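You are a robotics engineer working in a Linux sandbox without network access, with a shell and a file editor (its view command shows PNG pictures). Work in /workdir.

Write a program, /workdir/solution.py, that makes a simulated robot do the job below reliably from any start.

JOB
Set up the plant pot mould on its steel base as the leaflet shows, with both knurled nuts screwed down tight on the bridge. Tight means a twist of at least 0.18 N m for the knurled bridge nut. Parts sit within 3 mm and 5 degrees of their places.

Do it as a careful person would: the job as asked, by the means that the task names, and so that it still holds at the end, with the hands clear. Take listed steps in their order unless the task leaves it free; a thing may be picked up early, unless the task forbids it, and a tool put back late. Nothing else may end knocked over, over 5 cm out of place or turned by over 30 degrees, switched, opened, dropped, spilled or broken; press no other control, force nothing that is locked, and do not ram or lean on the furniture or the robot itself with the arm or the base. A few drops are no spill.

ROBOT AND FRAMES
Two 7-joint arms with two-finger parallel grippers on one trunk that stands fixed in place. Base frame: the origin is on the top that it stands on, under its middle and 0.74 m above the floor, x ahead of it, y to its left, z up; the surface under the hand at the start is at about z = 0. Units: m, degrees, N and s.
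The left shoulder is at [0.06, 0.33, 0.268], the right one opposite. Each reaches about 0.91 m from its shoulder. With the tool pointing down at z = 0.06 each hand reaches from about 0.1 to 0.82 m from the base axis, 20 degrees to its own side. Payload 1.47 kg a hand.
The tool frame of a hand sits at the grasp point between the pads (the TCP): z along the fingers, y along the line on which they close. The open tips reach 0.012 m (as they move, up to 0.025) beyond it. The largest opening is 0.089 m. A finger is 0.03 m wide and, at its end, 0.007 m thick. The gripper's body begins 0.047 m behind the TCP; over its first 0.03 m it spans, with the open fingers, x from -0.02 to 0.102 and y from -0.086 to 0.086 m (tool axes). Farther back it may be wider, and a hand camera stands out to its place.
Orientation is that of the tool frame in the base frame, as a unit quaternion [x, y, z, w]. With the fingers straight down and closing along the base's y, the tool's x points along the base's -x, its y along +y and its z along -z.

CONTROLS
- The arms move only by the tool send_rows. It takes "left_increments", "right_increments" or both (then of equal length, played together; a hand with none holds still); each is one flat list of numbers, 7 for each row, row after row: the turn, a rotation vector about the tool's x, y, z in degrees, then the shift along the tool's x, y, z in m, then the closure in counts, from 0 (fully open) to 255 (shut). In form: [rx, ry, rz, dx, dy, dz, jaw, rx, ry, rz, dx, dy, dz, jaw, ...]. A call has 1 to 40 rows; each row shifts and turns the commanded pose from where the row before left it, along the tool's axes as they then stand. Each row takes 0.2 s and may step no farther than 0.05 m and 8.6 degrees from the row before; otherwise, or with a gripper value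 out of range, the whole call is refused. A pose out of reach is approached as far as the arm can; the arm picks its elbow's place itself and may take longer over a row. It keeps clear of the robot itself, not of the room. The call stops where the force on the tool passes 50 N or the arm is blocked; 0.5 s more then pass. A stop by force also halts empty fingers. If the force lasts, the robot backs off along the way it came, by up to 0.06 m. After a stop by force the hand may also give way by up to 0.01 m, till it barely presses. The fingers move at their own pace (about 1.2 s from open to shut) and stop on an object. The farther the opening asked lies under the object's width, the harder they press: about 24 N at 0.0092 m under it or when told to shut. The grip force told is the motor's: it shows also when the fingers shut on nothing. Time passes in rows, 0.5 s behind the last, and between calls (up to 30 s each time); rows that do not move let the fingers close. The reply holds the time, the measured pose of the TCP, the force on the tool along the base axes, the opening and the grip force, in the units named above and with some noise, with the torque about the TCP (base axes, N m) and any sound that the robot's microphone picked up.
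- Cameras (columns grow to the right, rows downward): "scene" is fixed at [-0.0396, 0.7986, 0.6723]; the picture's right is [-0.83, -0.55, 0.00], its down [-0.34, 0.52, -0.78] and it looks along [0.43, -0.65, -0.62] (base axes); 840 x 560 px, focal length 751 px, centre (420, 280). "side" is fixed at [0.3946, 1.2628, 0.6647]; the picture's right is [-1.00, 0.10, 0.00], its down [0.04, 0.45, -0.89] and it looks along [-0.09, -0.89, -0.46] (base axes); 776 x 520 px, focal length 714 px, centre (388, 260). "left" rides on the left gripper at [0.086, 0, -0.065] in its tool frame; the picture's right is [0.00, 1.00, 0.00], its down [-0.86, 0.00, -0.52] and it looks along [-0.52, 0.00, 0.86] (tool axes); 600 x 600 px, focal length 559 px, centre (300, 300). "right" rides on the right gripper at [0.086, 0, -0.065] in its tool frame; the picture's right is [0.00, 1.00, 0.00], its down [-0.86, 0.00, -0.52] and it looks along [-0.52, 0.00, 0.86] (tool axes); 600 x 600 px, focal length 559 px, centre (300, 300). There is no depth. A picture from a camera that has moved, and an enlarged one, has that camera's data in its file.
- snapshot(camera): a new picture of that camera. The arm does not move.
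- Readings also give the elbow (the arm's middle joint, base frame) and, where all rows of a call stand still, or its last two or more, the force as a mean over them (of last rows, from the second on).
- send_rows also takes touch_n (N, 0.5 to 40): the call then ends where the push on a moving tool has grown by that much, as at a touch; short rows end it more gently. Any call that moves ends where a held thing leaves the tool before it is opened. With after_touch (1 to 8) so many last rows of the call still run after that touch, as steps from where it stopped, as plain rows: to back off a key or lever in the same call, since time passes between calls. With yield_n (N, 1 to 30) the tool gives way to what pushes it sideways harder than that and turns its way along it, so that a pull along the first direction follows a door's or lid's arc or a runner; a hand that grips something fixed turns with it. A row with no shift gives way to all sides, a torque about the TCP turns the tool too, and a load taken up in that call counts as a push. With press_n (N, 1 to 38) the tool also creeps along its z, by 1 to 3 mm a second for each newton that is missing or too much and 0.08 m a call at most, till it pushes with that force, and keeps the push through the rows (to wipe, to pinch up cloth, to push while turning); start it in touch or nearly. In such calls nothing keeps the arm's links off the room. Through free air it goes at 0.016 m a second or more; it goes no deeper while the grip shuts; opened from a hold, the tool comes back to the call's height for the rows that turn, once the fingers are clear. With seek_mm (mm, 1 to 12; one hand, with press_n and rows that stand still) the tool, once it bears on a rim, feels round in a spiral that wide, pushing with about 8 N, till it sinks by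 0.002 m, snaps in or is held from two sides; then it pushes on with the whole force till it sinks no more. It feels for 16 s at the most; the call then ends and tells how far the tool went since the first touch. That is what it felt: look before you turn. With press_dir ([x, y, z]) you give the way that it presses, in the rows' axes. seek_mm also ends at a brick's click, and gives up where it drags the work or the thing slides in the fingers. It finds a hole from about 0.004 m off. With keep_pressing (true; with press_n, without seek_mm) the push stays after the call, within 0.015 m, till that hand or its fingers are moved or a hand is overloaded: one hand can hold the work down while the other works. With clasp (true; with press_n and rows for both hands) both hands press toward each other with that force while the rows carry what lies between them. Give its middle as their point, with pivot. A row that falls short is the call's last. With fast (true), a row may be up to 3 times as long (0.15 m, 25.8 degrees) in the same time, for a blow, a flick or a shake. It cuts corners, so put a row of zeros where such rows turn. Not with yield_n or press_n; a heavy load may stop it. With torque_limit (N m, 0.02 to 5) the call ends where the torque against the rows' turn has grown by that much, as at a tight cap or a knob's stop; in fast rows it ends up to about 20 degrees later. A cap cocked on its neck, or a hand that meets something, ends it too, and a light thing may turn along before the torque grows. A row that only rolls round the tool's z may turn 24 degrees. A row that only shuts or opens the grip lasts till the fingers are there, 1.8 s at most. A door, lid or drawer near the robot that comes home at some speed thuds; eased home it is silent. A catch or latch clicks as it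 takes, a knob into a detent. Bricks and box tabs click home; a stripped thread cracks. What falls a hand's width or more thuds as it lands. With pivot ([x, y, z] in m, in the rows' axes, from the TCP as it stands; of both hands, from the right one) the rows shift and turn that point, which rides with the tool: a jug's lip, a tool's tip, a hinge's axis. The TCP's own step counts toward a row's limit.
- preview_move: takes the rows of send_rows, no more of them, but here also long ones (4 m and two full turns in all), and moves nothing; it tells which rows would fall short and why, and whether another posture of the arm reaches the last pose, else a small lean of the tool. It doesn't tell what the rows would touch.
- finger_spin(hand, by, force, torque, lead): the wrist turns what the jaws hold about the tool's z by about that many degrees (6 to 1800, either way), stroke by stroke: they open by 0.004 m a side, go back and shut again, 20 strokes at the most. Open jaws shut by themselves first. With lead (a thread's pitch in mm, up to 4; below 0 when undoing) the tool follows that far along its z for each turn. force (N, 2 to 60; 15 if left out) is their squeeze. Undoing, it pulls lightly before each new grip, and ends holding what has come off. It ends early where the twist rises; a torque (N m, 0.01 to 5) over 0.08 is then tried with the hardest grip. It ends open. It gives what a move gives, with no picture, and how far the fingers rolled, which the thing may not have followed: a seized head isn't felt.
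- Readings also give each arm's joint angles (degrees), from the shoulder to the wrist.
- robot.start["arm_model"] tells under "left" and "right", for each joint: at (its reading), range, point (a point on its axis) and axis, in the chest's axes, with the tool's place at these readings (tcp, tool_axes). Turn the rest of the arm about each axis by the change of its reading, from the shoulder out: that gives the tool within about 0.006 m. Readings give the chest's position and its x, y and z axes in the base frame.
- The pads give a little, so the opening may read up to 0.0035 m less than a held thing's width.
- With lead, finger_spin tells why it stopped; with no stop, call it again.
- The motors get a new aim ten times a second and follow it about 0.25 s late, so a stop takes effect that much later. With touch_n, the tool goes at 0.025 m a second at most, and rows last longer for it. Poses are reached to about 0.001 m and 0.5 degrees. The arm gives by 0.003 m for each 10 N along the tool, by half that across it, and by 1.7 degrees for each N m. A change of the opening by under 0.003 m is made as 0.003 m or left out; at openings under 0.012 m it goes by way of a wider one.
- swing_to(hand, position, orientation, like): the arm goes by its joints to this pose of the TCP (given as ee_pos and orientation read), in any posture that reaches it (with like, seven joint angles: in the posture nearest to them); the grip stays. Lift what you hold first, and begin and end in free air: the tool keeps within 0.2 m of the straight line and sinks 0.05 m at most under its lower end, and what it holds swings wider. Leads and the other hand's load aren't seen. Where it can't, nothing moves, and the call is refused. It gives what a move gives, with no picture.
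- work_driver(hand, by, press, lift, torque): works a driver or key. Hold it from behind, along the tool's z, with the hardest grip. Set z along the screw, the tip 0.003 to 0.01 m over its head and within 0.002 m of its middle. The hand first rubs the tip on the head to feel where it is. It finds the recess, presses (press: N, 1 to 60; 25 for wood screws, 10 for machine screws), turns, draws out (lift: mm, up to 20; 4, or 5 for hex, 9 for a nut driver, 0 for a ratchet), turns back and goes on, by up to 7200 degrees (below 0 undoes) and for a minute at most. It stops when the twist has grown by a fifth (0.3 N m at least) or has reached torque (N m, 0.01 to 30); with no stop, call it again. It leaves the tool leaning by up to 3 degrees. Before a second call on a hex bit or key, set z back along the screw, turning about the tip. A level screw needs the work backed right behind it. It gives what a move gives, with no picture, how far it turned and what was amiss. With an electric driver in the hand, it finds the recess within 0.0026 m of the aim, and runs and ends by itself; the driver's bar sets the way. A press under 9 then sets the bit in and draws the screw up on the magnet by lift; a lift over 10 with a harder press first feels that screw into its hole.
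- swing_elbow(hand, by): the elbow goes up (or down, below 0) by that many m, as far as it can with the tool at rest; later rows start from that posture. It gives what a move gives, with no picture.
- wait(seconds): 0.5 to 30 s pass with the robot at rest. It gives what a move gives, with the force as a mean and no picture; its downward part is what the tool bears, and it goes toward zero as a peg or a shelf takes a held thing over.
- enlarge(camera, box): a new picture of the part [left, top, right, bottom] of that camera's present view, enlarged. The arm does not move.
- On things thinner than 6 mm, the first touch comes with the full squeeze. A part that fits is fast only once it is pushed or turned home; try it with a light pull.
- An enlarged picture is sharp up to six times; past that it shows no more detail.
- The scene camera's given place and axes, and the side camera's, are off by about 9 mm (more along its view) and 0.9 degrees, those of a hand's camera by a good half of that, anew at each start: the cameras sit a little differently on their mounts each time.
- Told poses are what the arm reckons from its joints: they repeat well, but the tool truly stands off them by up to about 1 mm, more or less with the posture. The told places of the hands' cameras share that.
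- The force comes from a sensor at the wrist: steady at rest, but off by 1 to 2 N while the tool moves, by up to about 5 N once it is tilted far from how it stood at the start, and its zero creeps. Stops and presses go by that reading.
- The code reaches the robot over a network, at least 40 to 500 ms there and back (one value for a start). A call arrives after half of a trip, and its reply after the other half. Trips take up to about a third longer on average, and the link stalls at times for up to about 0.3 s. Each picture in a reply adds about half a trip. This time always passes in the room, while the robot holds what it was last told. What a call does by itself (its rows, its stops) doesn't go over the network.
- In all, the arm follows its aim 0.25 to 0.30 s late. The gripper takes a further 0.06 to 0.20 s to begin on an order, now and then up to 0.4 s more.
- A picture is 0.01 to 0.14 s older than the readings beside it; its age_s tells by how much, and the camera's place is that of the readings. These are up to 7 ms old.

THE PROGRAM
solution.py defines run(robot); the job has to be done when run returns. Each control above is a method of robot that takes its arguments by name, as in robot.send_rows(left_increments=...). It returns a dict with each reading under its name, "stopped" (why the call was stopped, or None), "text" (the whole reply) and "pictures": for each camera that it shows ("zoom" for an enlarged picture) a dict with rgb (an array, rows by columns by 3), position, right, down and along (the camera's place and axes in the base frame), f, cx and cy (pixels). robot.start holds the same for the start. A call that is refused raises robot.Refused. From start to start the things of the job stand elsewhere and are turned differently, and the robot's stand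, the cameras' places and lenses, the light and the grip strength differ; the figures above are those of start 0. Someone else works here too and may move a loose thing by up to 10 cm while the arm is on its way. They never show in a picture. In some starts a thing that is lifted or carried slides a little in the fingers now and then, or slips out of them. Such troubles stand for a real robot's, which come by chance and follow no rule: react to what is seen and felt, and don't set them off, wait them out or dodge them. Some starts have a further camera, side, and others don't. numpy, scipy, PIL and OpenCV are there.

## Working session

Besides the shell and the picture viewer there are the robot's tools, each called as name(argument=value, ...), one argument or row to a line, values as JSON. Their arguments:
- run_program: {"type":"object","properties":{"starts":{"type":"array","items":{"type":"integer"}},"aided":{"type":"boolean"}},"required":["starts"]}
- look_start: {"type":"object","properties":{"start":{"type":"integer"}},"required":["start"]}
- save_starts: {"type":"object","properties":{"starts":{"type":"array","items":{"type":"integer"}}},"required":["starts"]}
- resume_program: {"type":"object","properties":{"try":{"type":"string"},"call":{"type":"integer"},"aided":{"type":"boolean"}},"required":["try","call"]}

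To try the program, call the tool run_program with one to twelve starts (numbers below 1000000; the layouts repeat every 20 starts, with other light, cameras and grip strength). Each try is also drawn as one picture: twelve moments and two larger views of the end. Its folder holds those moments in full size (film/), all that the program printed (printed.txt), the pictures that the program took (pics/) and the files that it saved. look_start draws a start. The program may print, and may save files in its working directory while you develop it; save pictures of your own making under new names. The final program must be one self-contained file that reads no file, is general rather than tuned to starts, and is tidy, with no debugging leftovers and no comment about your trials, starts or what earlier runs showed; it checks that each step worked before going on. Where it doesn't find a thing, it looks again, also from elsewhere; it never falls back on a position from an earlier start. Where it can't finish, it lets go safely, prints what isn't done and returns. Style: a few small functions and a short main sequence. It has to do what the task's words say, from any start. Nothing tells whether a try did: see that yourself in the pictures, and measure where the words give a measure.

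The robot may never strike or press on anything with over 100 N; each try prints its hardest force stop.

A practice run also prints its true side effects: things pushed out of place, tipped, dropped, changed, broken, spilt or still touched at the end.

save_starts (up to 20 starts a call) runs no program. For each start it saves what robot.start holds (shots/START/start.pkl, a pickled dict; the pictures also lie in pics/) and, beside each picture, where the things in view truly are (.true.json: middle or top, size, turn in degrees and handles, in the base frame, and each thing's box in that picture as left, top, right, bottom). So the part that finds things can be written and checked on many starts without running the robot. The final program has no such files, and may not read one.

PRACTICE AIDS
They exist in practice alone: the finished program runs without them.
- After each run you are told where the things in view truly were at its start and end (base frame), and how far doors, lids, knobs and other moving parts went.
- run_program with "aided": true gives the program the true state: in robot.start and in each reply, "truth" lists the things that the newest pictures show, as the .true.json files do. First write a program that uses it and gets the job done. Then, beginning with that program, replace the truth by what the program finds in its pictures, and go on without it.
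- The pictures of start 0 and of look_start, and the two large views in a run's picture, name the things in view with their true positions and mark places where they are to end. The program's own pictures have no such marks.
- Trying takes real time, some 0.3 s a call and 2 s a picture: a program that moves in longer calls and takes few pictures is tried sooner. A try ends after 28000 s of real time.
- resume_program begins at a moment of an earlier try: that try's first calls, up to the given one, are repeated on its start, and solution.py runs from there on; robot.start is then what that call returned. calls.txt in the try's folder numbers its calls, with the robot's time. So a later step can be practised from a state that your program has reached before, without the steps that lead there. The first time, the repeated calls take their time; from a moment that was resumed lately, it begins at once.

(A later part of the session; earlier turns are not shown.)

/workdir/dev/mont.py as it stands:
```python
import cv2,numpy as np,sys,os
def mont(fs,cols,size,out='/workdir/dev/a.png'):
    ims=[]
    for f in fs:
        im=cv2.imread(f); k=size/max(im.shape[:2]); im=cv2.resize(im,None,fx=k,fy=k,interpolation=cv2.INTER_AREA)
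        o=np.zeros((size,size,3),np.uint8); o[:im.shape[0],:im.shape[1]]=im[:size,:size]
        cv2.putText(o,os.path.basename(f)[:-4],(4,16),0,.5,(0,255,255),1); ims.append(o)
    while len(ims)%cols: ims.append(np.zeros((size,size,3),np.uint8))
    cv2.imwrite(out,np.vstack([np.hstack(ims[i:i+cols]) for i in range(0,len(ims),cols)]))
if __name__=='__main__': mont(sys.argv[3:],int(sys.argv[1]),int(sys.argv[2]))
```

```bash
cd /workdir && grep -B14 -A3 "SAY Looking again: the base" runs/016_start4/log.txt | cut -c1-200; grep -h "settle.* base" runs/016_start*/log.txt | awk '{print $7}' | sort -n | uniq -c | awk '{printf "%s:%s ",$2,$1}'; echo; awk '$2>420 && $2<430' runs/016_start4/calls.txt; awk '$2>468 && $2<476' runs/016_start18/calls.txt
```

```text
[808s 1402r] ## take nut right
[809s 1403r]   right at [ 471.9 -101.5   35.5] yaw -149.9 tilt [-0.14  0.08] F [-0.2 -0.2 -0.6] gap 27.5 J [21, 19, 8, 128, -5, 33, 2] 
[812s 1407r]   left at [509.4 330.9 330.3] yaw -179.8 tilt [ 0.12 -0.23] F [-0.8  0.5 -1. ] gap 37.8 J [-2, -6, 2, 107, 0, 79, 0] 
[814s 1409r]   right at [ 471.9 -101.   170.9] yaw -149.9 tilt [-0.14  0.08] F [ 0.  -0.2 -1.4] gap 27.5 J [20, 4, 9, 122, -1, 54, 0] 
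[817s 1411r]   right at [379.7  69.6 171.4] yaw -133.3 tilt [0.22 0.35] F [ 0.  -0.4 -1.2] gap 27.5 J [32, 12, 20, 113, -4, 56, 8] 
[820s 1413r]   right at [215.2 196.3 172.2] yaw -116.9 tilt [ 0.38 -0.17] F [ 0.  -0.1 -1.2] gap 27.5 J [48, 20, 29, 104, -11, 59, 18] 
[821s 1413r]   right at [215.4 196.  172.3] yaw -116.9 tilt [ 0.38 -0.17] F [ 0.1 -0.1 -1. ] gap 27.5 J [48, 20, 29, 104, -11, 59, 18] 
[821s 1414r] view 76 right tool [215.4 196.  172.3] yaw -116.9 tilt [ 0.38 -0.17] gap 27.5
[821s 1414r]       fit v76 [215.5 196.4 145.5] yaw 33.1 tilt [ 0.38 -0.17] share 0.75 moved [ 0.18  0.17  0.01  0.01 -0.   -0.  ]
[821s 1414r]       fit v76 [215.5 196.2 145.5] yaw 33.1 tilt [-0.95  0.51] share 0.73 moved [ 0.02  0.08 -0.02 -0.74  1.3   0.  ]
[821s 1414r] #  hold v76 nut [-0.2 -0.2 -0.  -0.   0.   0. ] in tool [ 0.2 -0.1 -0.   0.   0.   0. ]
[821s 1414r]       fit v76 [220.2 122.4   9.1] yaw 93.1 tilt [ 0.39 -0.26] share 0.32 moved [-0.24  0.24  0.06 -0.14 -0.07 -0.06]
[821s 1415r]       fit v76 [220.1 121.8   9.7] yaw 93.1 tilt [-0.19 -0.31] share 0.37 moved [ 0.38 -0.84  0.68 -0.3   0.2  -0.06]
[821s 1415r]    settle v76 base q 0.32 [220.2 122.4   9.1] yaw 93.1 tilt [ 0.39 -0.26] by [-0.2  0.2 -0.2 -0.1 -0.1 -0.1]
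[821s 1415r] ## SAY Looking again: the base isn't where it was.
[825s 1417r]   left at [362.9 542.  330. ] yaw -145.0 tilt [ 0.25 -0.04] F [-0.7 -0.2 -0.5] gap 37.8 J [-34, -21, -1, 121, 0, 80, 0] 
[828s 1420r]   right at [370.7  64.5 172.1] yaw -132.5 tilt [-1.9  -1.09] F [ 0.1 -0.3 -1.2] gap 27.5 J [33, 11, 20, 114, -7, 57, 10] 
[831s 1422r]   right at [ 457.6 -104.1  171.4] yaw -150.0 tilt [-0.22 -0.06] F [-0.5  0.  -1.2] gap 27.5 J [20, 2, 10, 125, -1, 54, 0] 
0.10:4 0.11:2 0.12:1 0.13:2 0.14:2 0.15:2 0.16:2 0.17:6 0.18:5 0.19:1 0.20:3 0.21:1 0.22:1 0.24:2 0.25:2 0.27:2 0.28:1 0.31:1 0.32:1 0.38:1 0.40:2 0.41:2 0.44:1 0.46:3 0.47:2 0.48:1 0.49:6 0.50:4 0.51:3 0.52:2 0.53:3 0.54:3 0.55:1 0.56:6 0.57:3 0.58:5 0.59:3 0.60:7 0.61:6 0.62:5 0.63:4 0.64:5 0.65:6 0.66:3 0.67:6 0.68:3 0.69:2 0.70:5 0.71:5 0.72:4 0.73:7 0.74:2 0.75:4 0.77:2 0.78:4 0.80:1 0.81:1 0.83:3 0.84:1 0.85:1 0.86:2 
185 420.1 s send_rows
186 421.3 s wait
187 421.5 s snapshot
188 423.4 s send_rows
189 425.5 s send_rows
190 427.3 s send_rows
191 428.3 s send_rows
192 429.5 s wait
193 429.7 s snapshot
217 468.4 s send_rows
218 469.6 s wait
219 469.8 s snapshot
220 471.6 s send_rows
221 473.9 s send_rows
222 475.1 s send_rows
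```

```bash
cd /workdir && grep "settle.* base" runs/016_start4/log.txt | tail -22 | cut -c1-120; python3 dev/mont.py 3 600 runs/016_start4/v076.jpg runs/016_start4/v073.jpg runs/016_start4/v069.jpg runs/016_start18/v061.jpg runs/016_start18/v062.jpg runs/016_start18/v064.jpg
```

```text
[476s 891r]    settle v54 base q 0.59 [220.5 123.    9. ] yaw 93.4 tilt [0.5  0.13] by [ 0.1 -0.   0.2  0.1 -0.1  0.1]
[487s 911r]    settle v55 base q 0.78 [220.6 123.1   9.1] yaw 93.4 tilt [0.44 0.11] by [ 0.  -0.   0.1 -0.   0.1 -0. ]
[524s 973r]    settle v58 base q 0.48 [220.6 122.1   9.4] yaw 93.1 tilt [-0.09 -0.32] by [-1.   0.   0.3 -0.4  0.6 -0.2]
[530s 984r]    settle v59 base q 0.55 [220.4 121.9   9.3] yaw 93.1 tilt [-0.07 -0.28] by [-0.2  0.2 -0.1  0.  -0.   0. ]
[535s 996r]    settle v60 base q 0.64 [220.4 121.8   9.7] yaw 93.1 tilt [-0.1  -0.17] by [-0.1  0.   0.4  0.1  0.  -0. ]
[544s 1016r]    settle v61 base q 0.52 [220.3 121.8   9.4] yaw 93.1 tilt [-0.17 -0.23] by [-0.1  0.1 -0.3 -0.1  0.1  0. 
[577s 1082r]    settle v64 base q 0.56 [220.5 123.    8.9] yaw 93.6 tilt [ 0.25 -0.09] by [ 1.2 -0.3 -0.5  0.1 -0.4  0.5
[582s 1092r]    settle v65 base q 0.78 [220.4 122.9   8.9] yaw 93.5 tilt [ 0.24 -0.12] by [-0.1  0.1  0.  -0.   0.  -0.1
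[592s 1114r]    settle v66 base q 0.60 [220.5 123.    9. ] yaw 93.5 tilt [ 0.26 -0.09] by [ 0.1 -0.2  0.1  0.  -0.  -0.1
[627s 1175r]    settle v69 base q 0.59 [220.  121.9   9.2] yaw 93.4 tilt [-0.4  -0.03] by [-1.   0.5  0.2  0.1  0.7 -0. 
[631s 1185r]    settle v70 base q 0.58 [220.  121.8   9.1] yaw 93.4 tilt [-0.42 -0.12] by [-0.1  0.  -0.1 -0.1  0.  -0.1
[785s 1390r]    settle v73 base q 0.64 [220.4 122.6   9.3] yaw 93.1 tilt [ 0.32 -0.13] by [ 0.8 -0.4  0.2 -0.  -0.7 -0.3
[821s 1415r]    settle v76 base q 0.32 [220.2 122.4   9.1] yaw 93.1 tilt [ 0.39 -0.26] by [-0.2  0.2 -0.2 -0.1 -0.1 -0.1
[868s 1461r]    settle v80 base q 0.65 [219.7 121.9   9.5] yaw 93.2 tilt [-0.03  0.3 ] by [1.9 0.2 0.5 0.3 0.  0.2]
[868s 1462r]    settle v78 base q 0.56 [220.  121.9   9.3] yaw 93.6 tilt [-0.24  0.16] by [ 1.9 -0.1  0.3  0.2  0.2  0.6
[868s 1462r]    settle v78 base q 0.18 [223.1 122.7   8.7] yaw 97.2 tilt [0.08 0.16] by [-0.9  7.2 -0.3  0.1 -0.1 -3.8]
[868s 1462r]    settle v80 base q 0.21 [234.3 120.7   9.1] yaw 99.2 tilt [0.06 0.07] by [ 1.7  5.4  0.1  0.1 -0.1 -1.8]
[868s 1462r]    settle v78 base q 0.28 [234.  122.4   9. ] yaw 93.7 tilt [ 0.22 -0.23] by [-2.3  6.2  0.  -0.2 -0.2  0.7
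[868s 1463r]    settle v80 base q 0.18 [218.3 130.9   9.1] yaw 79.8 tilt [-0.32  0.15] by [-0.6  6.7  0.1  0.1  0.3  2.8
[923s 1494r]    settle v83 base q 0.38 [219.9 122.    9.2] yaw 93.1 tilt [-0.25  0.11] by [ 0.1 -0.2 -0.3 -0.2  0.2 -0.1
[927s 1498r]    settle v84 base q 0.41 [220.1 121.7   9.3] yaw 93.0 tilt [-0.35 -0.03] by [-0.3 -0.1  0.1 -0.1  0.1 -0. 
[1148s 1726r]    settle v87 base q 0.50 [219.8 121.8   8.7] yaw 92.9 tilt [-0.28 -0.02] by [ 0.1  0.2 -0.6  0.  -0.1 -0.
```

View /workdir/dev/a.png

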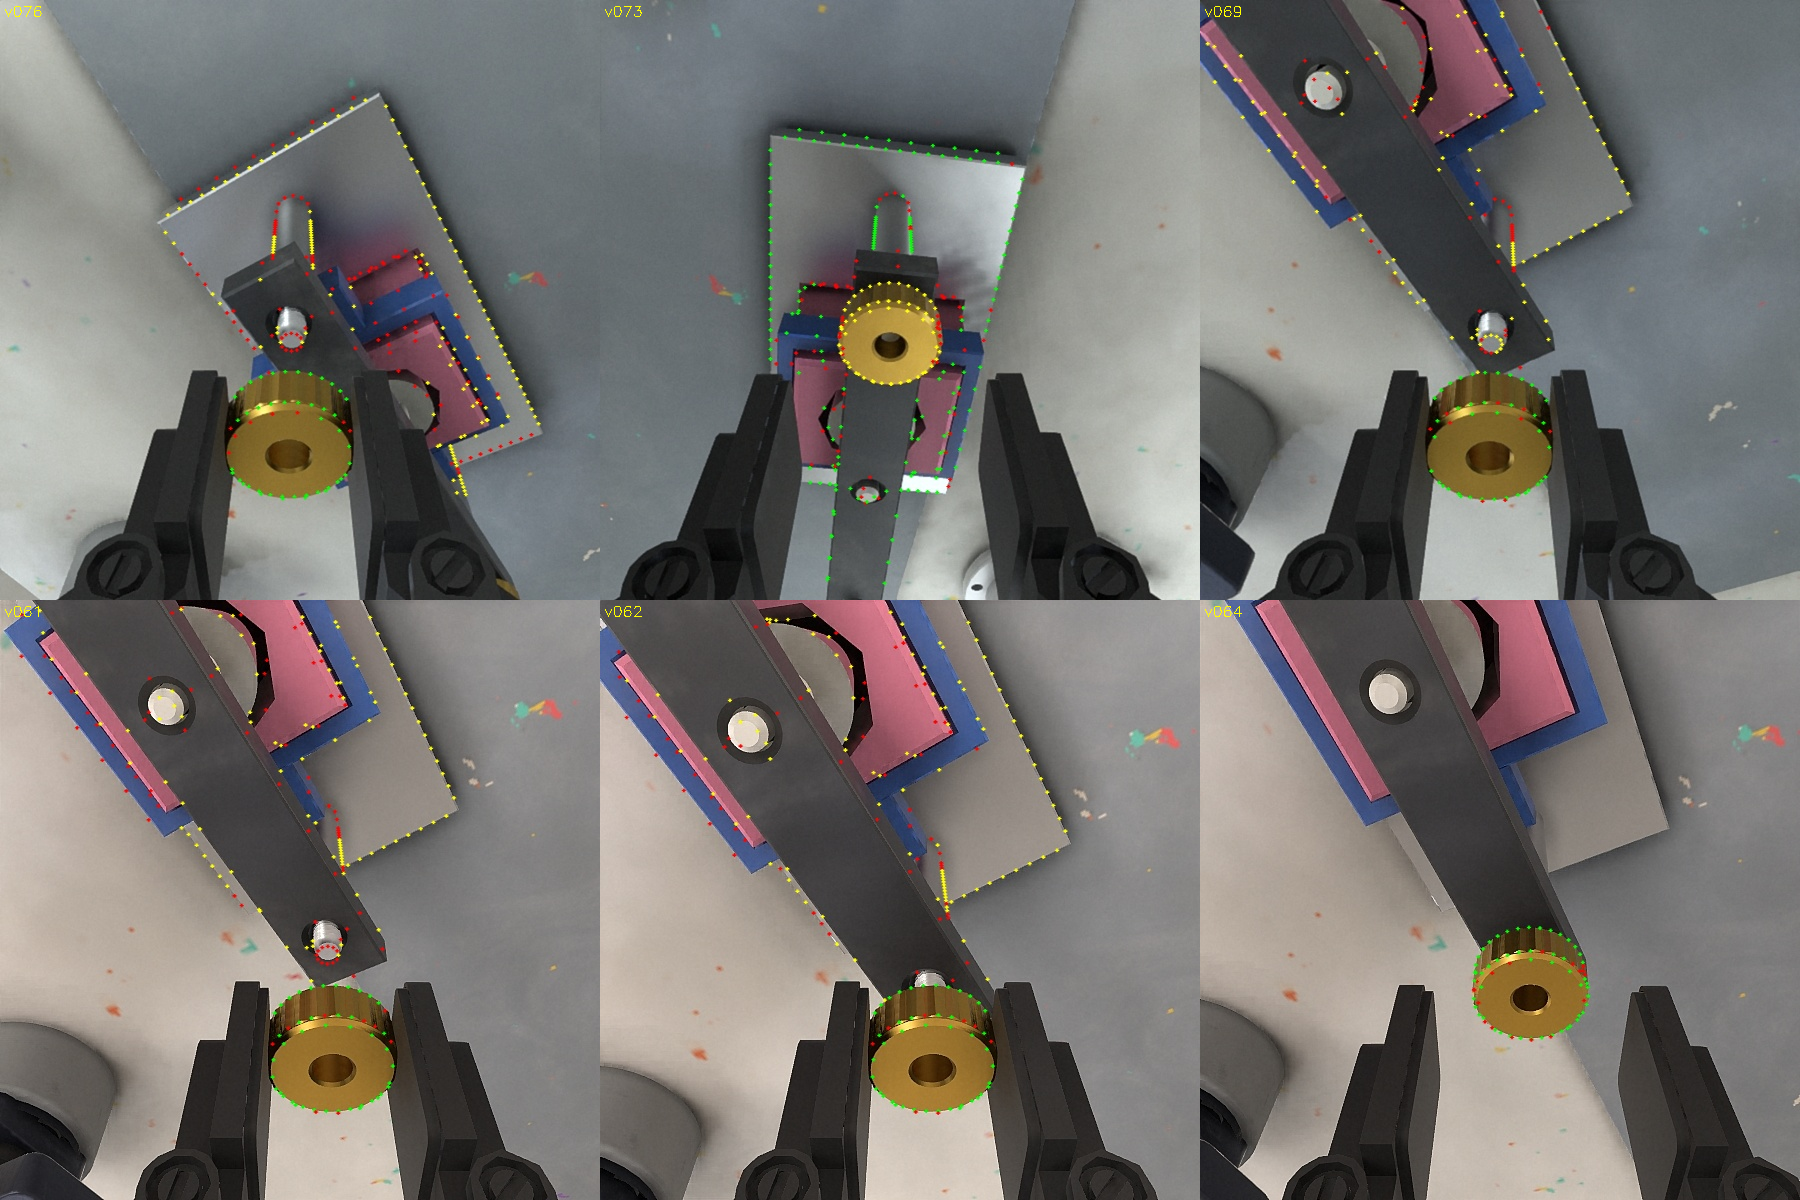

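```bash
cd /workdir && cp -r src dev/src_016 && cat src/c_arm.py
```

```text
# ---------------------------------------------------------------- arms

WIDEST = 0.0888         # opening of the fingers
ELBOW_ROOM = 0.135      # how far the right elbow may stand out beside its shoulder, toward the wall
TRAVEL = 0.27           # height of an empty hand between places
CARRY = 0.145           # height of a carried part's underside: just over the base's studs


class Arm:
    def __init__(self, robot, side):
        self.robot, self.side, self.model = robot, side, robot.start["arm_model"][side]
        self.chest = np.array(robot.start["chest position"])
        self.shoulder = self.chest + self.model["point"][0]
        self.load = self.grasp = self.taken_at = None      # the part held, the tool's pose in it, where it was
        self.closure, self.calibrated = 0, False
        self.read(robot.start)
        self.aim = self.pose
        picture = robot.start["pictures"][side]
        self.mount = pose((picture["position"] - self.pose[:3, 3]) @ axes_of(picture))      # the camera's, in a view's frame

    def read(self, reply):
        self.pose = pose(reply[self.side + "_ee_pos"])
        self.pose[:3, :3] = Rotation.from_quat(reply[self.side + "_orientation"]).as_matrix()
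        self.gap = reply[self.side + "_finger_gap"]
        self.joints = np.array(reply[self.side + "_joint angles"])
        if self.load and self.gap < self.load.width - 4 * MM:
            lost, self.load, self.aim = self.load, None, self.pose
            self.release()
            raise Trouble(f"the {lost.name} isn't in the fingers")
        return reply

    def forward(self, joints):
        """The tool's pose, and a point and the axis of each joint, at these joint angles."""
        T, points, axes = pose(self.chest), [], []
        for point, axis, angle in zip(self.model["point"], np.array(self.model["axis"]), joints - self.model["at"]):
            points.append(apply(T, point))
            axes.append(T[:3, :3] @ axis)
            T = T @ pose(point, axis * angle) @ pose(np.negative(point))
        tool = pose(self.model["tcp"])
        tool[:3, :3] = np.transpose(self.model["tool_axes"])
        return T @ tool, np.array(points), np.array(axes)

    def radius(self, T):
        return norm(T[:2, 3] - self.shoulder[:2])

    def posture(self, T):
        """Joint angles for the tool pose T with the elbow up and tucked in; None where there are none."""
        x, y = T[:2, 3] - self.shoulder[:2]
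        bearing = np.degrees(np.arctan2(y, x)) * np.sign(self.model["axis"][0][2])
        for swivel in (0, 15, 30, 45, 60):
            joints = np.array([bearing - swivel, 0, swivel, 110, 0, 70, 0.0])
            now, _, axes = self.forward(joints)
            joints[6] = turn_of(T @ inv(now)) @ axes[6]
            for _ in range(25):
                now, points, axes = self.forward(joints)
                miss = np.r_[T[:3, 3] - now[:3, 3], 0.3 * np.radians(turn_of(T @ inv(now)))]
                if norm(miss) < 0.3 * MM:
                    break
                J = np.c_[np.cross(axes, now[:3, 3] - points), 0.3 * axes].T * (1, 1, 0, 1, 1, 1, 1)
                step = np.linalg.solve(J.T @ J + 1e-4 * np.eye(7), J.T @ miss)
                joints += np.degrees(step * min(1, 0.4 / abs(step).max()))
            joints[6] = (joints[6] + 180) % 360 - 180
            if norm(miss) >= 0.3 * MM or not 28 < joints[3] < 179.5 or abs(joints[6]) > 172:
                return None
            housing = points[3][1] - 0.113 * abs(axes[3][1]) - 0.045 * norm(axes[3][[0, 2]])
            if self.side == "left" or self.shoulder[1] - housing < ELBOW_ROOM:
                return joints
        return None

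    def joints_for(self, T):
        joints = self.posture(T)
        if joints is None:
            raise Trouble(f"the {self.side} arm can't reach {T[:3, 3].round(3)}")
        return joints

    def swing(self, T):
        joints = self.joints_for(T)
        try:
            reply = self.read(self.robot.swing_to(hand=self.side, position=T[:3, 3].tolist(), like=joints.tolist(),
                                                  orientation=Rotation.from_matrix(T[:3, :3]).as_quat().tolist()))
        except self.robot.Refused as why:
            raise Trouble(f"the {self.side} arm can't swing to {T[:3, 3].round(3)}: {why}") from None
        self.aim = self.pose if reply["stopped"] else T
        if reply["stopped"]:
            raise Trouble(reply["stopped"])

    def send(self, rows, **options):
        return self.read(self.robot.send_rows(**{self.side + "_increments": [float(v) for v in rows]}, **options))

    def move(self, T, step=0.03, **options):
        """Go straight to T; returns why the move was stopped, or None."""
        change = inv(self.aim) @ T
        shift, turn = change[:3, 3], turn_of(change)
        n = int(np.clip(np.ceil(max(norm(shift) / step, norm(turn) / 8)), 1, 40))
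        rows = [v for i in range(n) for v in (*turn / n, *apply(pose(turn=-turn * i / n), shift / n), self.closure)]
        stopped = self.send(rows, **options)["stopped"]
        if stopped and "row's line" in stopped:
            part = (inv(self.aim) @ self.pose)[:3, 3] @ shift / max(shift @ shift, 1e-12)
            self.aim = blend(self.aim, T, part)
        else:
            self.aim = self.pose if stopped or "press_n" in options or distance(self.pose, T) > 4 * MM else T
        return stopped

    def set_gap(self, gap):
        self.closure = round(255 * np.clip(1 - gap / WIDEST, 0, 1))
        self.send([0] * 6 + [self.closure])

    def take(self, part, grasp):
        self.load, self.grasp, self.taken_at = part, grasp, part.pose
        self.set_gap(0)
        if self.gap > part.width + 4 * MM:
            self.release()
            raise Trouble(f"the fingers sit askew on the {part.name}")

    def release(self):
        """Let go and rise clear of what was held."""
        if self.load:
            self.load.pose, self.load = self.pose @ inv(self.grasp), None
        if self.closure == 255:
            self.set_gap(self.gap + 14 * MM)
        self.move(rise(0.04) @ self.aim, step=0.008)

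    def look(self):
        self.read(self.robot.wait(seconds=0.5))
        return View(self.robot.snapshot(camera=self.side)["pictures"][self.side], self)

    def over(self, radius, bearing, height):
        """The tool's pose at a radius and bearing from the shoulder, with the camera on the far side."""
        return pose((*self.shoulder[:2], 0)) @ spin(bearing) @ pose((radius, 0, height)) @ spin(180) @ DOWN

    def facing(self, T, nearest=0.0):
        """The same for the place of T, or as near to it as that radius allows."""
        x, y = T[:2, 3] - self.shoulder[:2]
        return self.over(max(np.hypot(x, y), nearest), np.degrees(np.arctan2(y, x)), T[2, 3])

    def clear(self, T):
        """The tool's pose above T at which nothing is in the way."""
        if self.load:
            return rise(CARRY - apply(T @ inv(self.grasp), self.load.shape.cloud)[:, 2].min()) @ T
        return at_height(T, TRAVEL)

    def lift(self):
        if self.aim[2, 3] < self.clear(self.aim)[2, 3] - 0.005:
            self.move(self.clear(self.aim), step=0.02)

    def carry(self, T):
        """Take the load to T at an even height and pace, turning the way that the wrist can."""
        middle = self.forward((self.joints + self.joints_for(T)) / 2)[0]
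        for goal in (self.clear(middle), T) if norm(self.aim - T) > 0.1 else (T,):
            if self.move(goal, step=0.02):
                raise Trouble(f"the {self.side} arm was stopped on its way")

    def lower(self, T, step=0.02, touch=8):
        """Go to T by feel; returns by how much a touch kept the tool short of it."""
        return distance(self.pose, T) if self.move(T, step, touch_n=touch) else 0
```

```bash
cd /workdir && cat src/d_task.py
```

```text
# ---------------------------------------------------------------- the parts

BOARD = 0.009           # the board's thickness
THREAD = 0.007          # how far a nut goes down its stud
ROUND = range(0, 360, 30)


def seat(x, z, yaws):
    """A place on the base, as all the poses that are the same to its part."""
    return [pose((x * MM, 0, z * MM)) @ spin(yaw) for yaw in yaws]


SEATS = {"half": [seat(0, 10, [0]), seat(0, 10, [180])], "collar": [seat(0, 44, (0, 180))],
         "core": [seat(0, 22, ROUND)], "bridge": [seat(0, 88, (0, 180))],
         "nut": [seat(75, 100, ROUND), seat(-75, 100, ROUND)]}

# The offsets from its seat (mm) at which a part's aim is checked on its way in.
WAY_IN = {"half": [(0, 4, 126), (0, 4, 64), (0, 3, 8)], "collar": [(0, 0, 92), (0, 0, 30)],
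          "core": [(0, 0, 114), (0, 0, 50), (0, 0, 14)], "bridge": [(0, 35, 48), (0, 0, 27)],
          "nut": [(0, 0, 36), (0, 0, 14)]}


class Thing:
    """What a thing looks like and how it is held: the fingertips' place and gap (mm), and the hand's yaws."""

    def __init__(self, name, shape, colour, yaws, spot=(0, 0, 0), width=30, holds=(), levels=(BOARD, 0)):
        self.name, self.shape, self.colour, self.yaws = name, shape, colour, yaws
        self.width, self.pose = width * MM, None
        self.levels = list(levels) + [BOARD + seats[0][2, 3] for seats in SEATS.get(name, ())[:1]]
        self.grasps = [pose(np.array(spot) * MM) @ rise(tip_reach(self.width)) @ spin(yaw) @ DOWN for yaw in holds]
        self.opening = min(self.width + 14 * MM, WIDEST)
        self.body = np.random.default_rng(0).permutation(shape.cloud[shape.gaps(shape.cloud) < -0.9 * MM])[:30]

    def keep_way_round(self):
        """From now on, don't look for it with its two ends swapped."""
        yaw = round(turn_of(upright(self.pose))[2])
        self.yaws = range(yaw - 40, yaw + 41, self.yaws.step)


def the_parts():
    """The loose parts in the leaflet's order."""
    def half():
        return Thing("half", half_shape(), "pink", range(0, 360, 10), (0, 20, 36), 58, (90, 270))

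    def nut():
        return Thing("nut", nut_shape(), "brass", range(1), (0, 0, 2.5), 28, ROUND, (BOARD, 0, BOARD + 0.1 + THREAD))
    return [half(), half(),
            Thing("collar", collar_shape(), "blue", range(0, 180, 6), (0, 0, 3), 82, (0, 180)),
            Thing("core", core_shape(), "white", range(1), (0, 0, 48), 16, ROUND),
            Thing("bridge", bridge_shape(), "dark", range(0, 180, 4), (0, 0, 1), 24, (0, 180), (BOARD + 0.01, BOARD, 0)),
            nut(), nut()]


# ---------------------------------------------------------------- the work place

class Bench:
    """The two arms and where everything stands."""

    def __init__(self, robot):
        self.arms = [Arm(robot, "left"), Arm(robot, "right")]
        self.board = Thing("board", board_shape(), "any", range(1))
        self.base = Thing("base", base_shape(), "any", range(0, 180, 4), (0, 0, 11.5), 10, range(45, 360, 90), [BOARD])
        self.loose, self.seats = the_parts(), {name: list(seats) for name, seats in SEATS.items()}
        columns = [((0, 0), 45, 0)] + [(arm.shoulder[:2], 65, 0) for arm in self.arms]
        columns += [(arm.shoulder[:2] - (0, 0.07 * np.sign(arm.shoulder[1])), 50, 210) for arm in self.arms]
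        self.robot_body = np.vstack([circle(0, z, r, 32) * MM + (*foot, 0)
                                     for foot, r, low in columns for z in range(low, 350, 20)])

    def others(self, thing):
        return [t for t in [self.base] + self.loose if t is not thing and t.pose is not None]

    def obstacles(self, thing):
        return np.vstack([apply(t.pose, t.shape.cloud) for t in self.others(thing) + [self.board]] + [self.robot_body])

    def handy(self, T, spare=0.0):
        """Whether T lies well on the board and within the reach of both hands."""
        return T[0, 3] > self.board.pose[0, 3] - 0.125 + spare and all(
            0.255 + spare < arm.radius(T) < 0.61 - spare for arm in self.arms)

    def free_spot(self, thing, T, suits):
        """The spot on the board nearest to T that suits and leaves the thing room; a handy one if there is any."""
        obstacles = self.obstacles(thing)
        spots = [pose(apply(self.board.pose, shift) - T[:3, 3]) @ upright(T) for shift in grid((0.12, 0.3), 0.01)]
        for spot in sorted(spots, key=lambda spot: distance(spot, T) + (not self.handy(spot, 0.01))):
            if thing.shape.gaps(apply(inv(spot), obstacles)).min() > 0.012 and suits(spot):
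                return spot
        raise Trouble(f"there is no room for the {thing.name}")

    def park(self, arm, room_for=None):
        """Stand an arm aside: the left one turns outward unless the other has to come close to its foot."""
        outward = arm.side == "left" and (room_for is None or arm.radius(room_for) > 0.29)
        T = arm.over(0.37, 35, 0.33) if outward else arm.over(0.45 if arm.side == "left" else 0.37, 0, 0.33)
        if distance(arm.aim, T) > 0.01:
            arm.lift()
            arm.swing(T)

    def go_to(self, arm, T):
        """Bring a hand to a pose that is clear of everything, with the other arm out of its way."""
        self.park(self.arms[arm is self.arms[0]], T)
        arm.lift()
        (arm.carry if arm.load else arm.swing)(T)

    def burden(self, arm, T, thing, rolls=(0,)):
        """How awkward it is to hold a thing at the tool pose T and roll it; infinite where it can't be done."""
        joints = arm.posture(T) if 0.21 < arm.radius(T) < 0.675 else None
        if joints is None or joints[6] + max(rolls) > 172 or arm.posture(at_height(T, TRAVEL)) is None:
            return np.inf
        around = apply(inv(T), self.obstacles(thing))
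        around = around[norm(around[:, :2], axis=1) < 0.13]
        room = min(hand_shape(thing.opening).gaps(apply(spin(-roll), around)).min(initial=1) for roll in rolls)
        squeeze = np.inf if room < MM else 4 * max(0, 1 - room / 0.012)
        return ((arm.radius(T) - 0.42) / 0.2) ** 2 + (joints[6] / 140) ** 4 + squeeze

    def best_seat(self, arm, part, grasp):
        """The least awkward free seat for a part held like this: (burden, pose on the base)."""
        rolls = (0, 45, 90) if part.name == "nut" else (0,)
        return min(((self.burden(arm, self.base.pose @ T @ grasp, part, rolls), T)
                    for seats in self.seats[part.name] for T in seats), key=lambda option: option[0])

    def nearest_seat(self, part):
        """The number of the free seat that a part lies nearest to, that seat, and the part's pose in it."""
        return min(((n, T, inv(self.base.pose @ T) @ part.pose) for n, seats in enumerate(self.seats[part.name])
                    for T in seats), key=lambda option: norm(option[2] - np.eye(4)))


# ---------------------------------------------------------------- finding things

CLEAR = 0.33            # a thing counts as seen where it suits a view this well
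WORK_PLACE = np.array([(0.34, 0.1), (0.2, 0.5)])      # its middle, and how far it extends either way
GLANCES = (0, 40, -40)  # turns of the hand for one look at the work place after another


def overview(bench, arm, turn):
    """Pictures of this arm's side of the work place."""
    for y in (0.42, 0.18) if arm.side == "left" else (-0.15, 0.06):
        bench.go_to(arm, pose((0.47, y, 0.33)) @ spin(180 + turn) @ DOWN)
        if arm.closure and not arm.load:
            arm.set_gap(WIDEST)
        yield arm.look()


def find(bench, thing, views, middle, reach, guesses=()):
    """Search the views for a thing within reach of a point and at the guessed poses; tells whether it is there."""
    others = bench.others(thing)
    found = [(rating, T, view) for view in views for rating, T in scan(view, thing, middle, reach)
             if rating > 0.4 and all(distance(T, other.pose) > 0.027 for other in others)]
    found = leading(found, 6)
    found += [(0.6, T, view) for T in guesses for view in views if view.shows(apply(T, thing.body)).all()]
    tried = [(*settle(view, thing, T, others), rating) for rating, T, view in found]
    quality, T, _ = max(tried, key=lambda t: t[0] * t[2], default=(0, None, 0))
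    if quality > CLEAR:
        thing.pose = T
    return quality > CLEAR


def locate(bench, view, thing):
    """Bring a thing's pose up to date."""
    quality, T = settle(view, thing, thing.pose, bench.others(thing))
    if quality < CLEAR:
        raise Trouble(f"the {thing.name} isn't where it was")
    thing.pose = T


def calibrate(bench, arm):
    """Learn how a camera truly sits: seen from three sides, a part's mean place lies on the tool's axis."""
    part = the_parts()[0]
    part.levels = [BOARD + z * MM for z in (0, -5, 5, -10, 10, -15, 15)]      # its distance is not known yet
    if not any(find(bench, part, [view], np.array((0.33, view.tool[1, 3])), 0.24)
               for turn in GLANCES for view in overview(bench, arm, turn)):
        raise Trouble(f"the {arm.side} camera sees no mould half")
    middle = arm.facing(part.pose, 0.25)
    seen, true, views = [], [], []
    for height, yaws in ((0.3, (-120, 0, 120)), (0.15, (120, 0, -120))):
        for yaw in yaws:
            bench.park(bench.arms[arm is bench.arms[0]], middle)
            arm.swing(at_height(middle @ spin(yaw), height))
            view = arm.look()
            if not find(bench, part, [view], middle[:2, 3], 0.05):
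                raise Trouble("the half isn't where it was")
            for _ in range(2):
                part.pose = fit([view], part.shape, part.pose, [20, 20, 20, 1, 1, 5])[0]
            part.keep_way_round()
            views.append(view)
            seen.append((inv(view.camera) @ part.pose)[:3, 3])
        centre = (*np.mean([view.tool[:2, 3] for view in views[-3:]], axis=0), BOARD)
        true += [apply(inv(view.frame), centre) for view in views[-3:]]
    seen_means, true_means = (np.reshape(points, (2, 3, 3)).mean(1) for points in (seen, true))
    axis = np.cross(*((far - near) / norm(far - near) for far, near in (seen_means, true_means)))
    mount = pose(true_means[1], np.degrees(axis)) @ pose(-seen_means[1])
    places = np.array([apply(view.frame @ mount, point) for view, point in zip(views, seen)])
    if np.ptp(places[:, :2], axis=0).max() > 2.5 * MM:
        raise Trouble(f"the {arm.side} camera's pictures disagree")
    arm.mount, arm.calibrated = mount, True


def survey(bench):
    """Find the board, the base and all loose parts but a held one; looks again from elsewhere where need be."""
    rounds = ([view for arm in bench.arms for view in overview(bench, arm, turn)] for turn in GLANCES)
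    views, board, base = next(rounds), bench.board, bench.base
    if board.pose is None:
        poses = [pose((*WORK_PLACE[0], BOARD)) @ spin(a) for a in range(-6, 7, 2)]
        T = best_of(views, board, poses, grid((0.08, 0.2), 0.008), 0.008)[1]
        board.pose = fit(views, board.shape, T, [10, 10, 1, 0.1, 0.1, 2], reach=8 * MM)[0]
    for part in bench.loose:
        part.pose = None
    for thing in [base] + [part for part in bench.loose if all(part is not arm.load for arm in bench.arms)]:
        guesses = [base.pose @ seats[0] for seats in bench.seats[thing.name]] if thing is bench.loose[0] else []
        while not find(bench, thing, views, *WORK_PLACE, guesses):
            more = next(rounds, None)
            if not more:
                raise Trouble(f"the {thing.name} can't be seen")
            views += more
    base.keep_way_round()


# ---------------------------------------------------------------- handling the parts

def choose_grasp(bench, part):
    """The arm and grasp that suit both picking a part up and, if there is one such, seating it."""
    options = []
    for arm in bench.arms:
        seating = None
        for grasp in part.grasps:
            picking = bench.burden(arm, part.pose @ grasp, part)
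            if picking < np.inf and part is not bench.base and (seating is None or len(part.yaws) > 1):
                seating = min(bench.best_seat(arm, part, grasp)[0], 100)
            options.append((picking + (seating or 0), arm, grasp))
    burden, arm, grasp = min(options, key=lambda option: option[0])
    if burden == np.inf:
        raise Trouble(f"no hand can get at the {part.name}")
    return arm, grasp


def reach_for(bench, part, arm, grasp):
    """Bring the open fingers round a part, looking at it on the way."""
    bench.go_to(arm, arm.clear(part.pose @ grasp))
    arm.set_gap(part.opening)
    for height in (apply(part.pose, part.shape.cloud)[:, 2].max() + 0.035, None):
        locate(bench, arm.look(), part)
        T = upright(part.pose) @ grasp
        if arm.lower(at_height(T, height) if height else T) > 2 * MM:
            raise Trouble(f"the hand met something on its way to the {part.name}")


def put_down(bench, arm):
    """Stand the held part on the board."""
    part, grasp = arm.load, arm.grasp
    spot = bench.free_spot(part, arm.taken_at, lambda T: bench.burden(arm, T @ grasp, part) < 4)
    bench.go_to(arm, arm.clear(spot @ grasp))
    if arm.lower(spot @ rise(-6 * MM) @ grasp, touch=5) > 12 * MM:
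        survey(bench)
        raise Trouble(f"something is in the way of putting the {part.name} down")
    arm.release()
    part.pose = spot


def draw_base_near(bench):
    """Slide the empty base by its pin to where it stands flat on the board and both hands reach it."""
    base, obstacles = bench.base, bench.obstacles(bench.base)

    def open_way(T):
        steps = np.linspace(T[:3, 3], base.pose[:3, 3], 8)
        gaps = [base.shape.gaps(apply(inv(pose(p - T[:3, 3]) @ T), obstacles)).min() for p in steps]
        return min(gaps) > min(0.005, gaps[-1] - MM)
    goal = bench.free_spot(base, base.pose, open_way)
    arm, grasp = choose_grasp(bench, base)
    reach_for(bench, base, arm, grasp)
    arm.set_gap(0)
    arm.move(pose((*(goal - base.pose)[:2, 3], 0)) @ arm.aim, step=0.005)
    arm.release()


def take_aim(bench, arm):
    """See how the held part lies in the fingers and where the base is."""
    view = arm.look()
    arm.grasp = in_hand(view, arm.load, arm.grasp, [bench.base])
    arm.load.pose = view.tool @ inv(arm.grasp)
    locate(bench, view, bench.base)


def thread_catches(arm):
    """Give the held nut a first turn under a light push; tells whether it then holds against a pull."""
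    arm.move(arm.aim @ inv(arm.grasp) @ spin(-90) @ arm.grasp, press_n=4)
    start = arm.pose
    arm.move(rise(5 * MM) @ arm.aim, step=MM, touch_n=5)
    return distance(start, arm.pose) < 2 * MM


def insert(bench, arm, nudge):
    """One try at bringing the held part into a seat, aiming off by the nudge (mm); tells whether it went in."""
    part = arm.load
    burden, seat = bench.best_seat(arm, part, arm.grasp)
    if burden == np.inf:
        raise Trouble(f"the {part.name} has to be taken another way")

    def tool_at(offset):
        return bench.base.pose @ seat @ pose(np.array(offset) * MM) @ arm.grasp
    bench.go_to(arm, tool_at(WAY_IN[part.name][0]))
    for offset in WAY_IN[part.name][1:]:
        take_aim(bench, arm)
        if arm.lower(tool_at(offset)):
            return False
    take_aim(bench, arm)
    arm.lower(tool_at((*nudge, offset[2] - 2)))
    arm.lower(tool_at((*nudge, -5)), step=0.002, touch=6)
    if part.name == "nut":
        return thread_catches(arm)
    return (arm.pose - tool_at((0, 0, 0)))[2, 3] < 2.5 * MM


def carry_over(bench, part):
    """Pick a part up and leave it in a seat; returns the arm."""
    arm, grasp = choose_grasp(bench, part)
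    reach_for(bench, part, arm, grasp)
    arm.take(part, grasp)
    if not any(insert(bench, arm, nudge) for nudge in ((0, 0), (0, 0), (1.5, 0), (-1.5, 0), (0, 1.5), (0, -1.5))):
        raise Trouble(f"the {part.name} doesn't go in")
    arm.release()
    return arm


def screw_down(bench, nut):
    """Spin a started nut down till it is tight; returns the arm."""
    holds = [(arm, arm.facing(nut.pose @ nut.grasps[0])) for arm in bench.arms]
    arm, T = min(holds, key=lambda hold: bench.burden(*hold, nut, (0, 45, 90, 135)))
    reach_for(bench, nut, arm, inv(upright(nut.pose)) @ T)
    for _ in range(3):
        reply = arm.read(arm.robot.finger_spin(hand=arm.side, by=1200, force=15, torque=0.3, lead=1.25))
        arm.aim = arm.pose
        if "rose to the torque" in reply["text"]:
            arm.release()
            nut.pose = at_height(nut.pose, nut.levels[-1])
            return arm
        if reply["stopped"]:
            break
    raise Trouble("the nut doesn't come tight")


def mount(bench, part):
    """Put a part in its place on the base, and see that it sits there."""
    if part.name != "nut" or distance(bench.nearest_seat(part)[2], np.eye(4)) > THREAD + 4 * MM:
        arm = carry_over(bench, part)
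    if part.name == "nut":
        arm = screw_down(bench, part)
    view = arm.look()
    locate(bench, view, bench.base)
    locate(bench, view, part)
    number, seat, error = bench.nearest_seat(part)
    if distance(error, np.eye(4)) > 2.5 * MM or tilt_of(error) > 4:
        raise Trouble(f"the {part.name} doesn't sit right")
    bench.base.shape.join(part.shape, seat)
    bench.loose.remove(part)
    del bench.seats[part.name][number]


def empty_hands(bench):
    for arm in bench.arms:
        if arm.load:
            put_down(bench, arm)


def get_ready(bench):
    """From any state: the cameras known, the hands empty, everything found and the base at a good place."""
    for arm in bench.arms:
        if not arm.calibrated:
            calibrate(bench, arm)
    empty_hands(bench)
    survey(bench)
    if len(bench.seats["half"]) == 2 and not bench.handy(bench.base.pose):
        draw_base_near(bench)
        survey(bench)


def run(robot):
    bench = Bench(robot)
    for _ in range(12):
        try:
            get_ready(bench)
            while bench.loose:
                mount(bench, bench.loose[0])
            break
        except Trouble as why:
            print(f"Looking again: {why}.")
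    try:
        empty_hands(bench)
        for arm in bench.arms:
            bench.park(arm)
    except Trouble as why:
        print(f"The hands aren't clear: {why}.")
    print("Not done: " + ", ".join(part.name for part in bench.loose) if bench.loose else "The mould is set up.")
```

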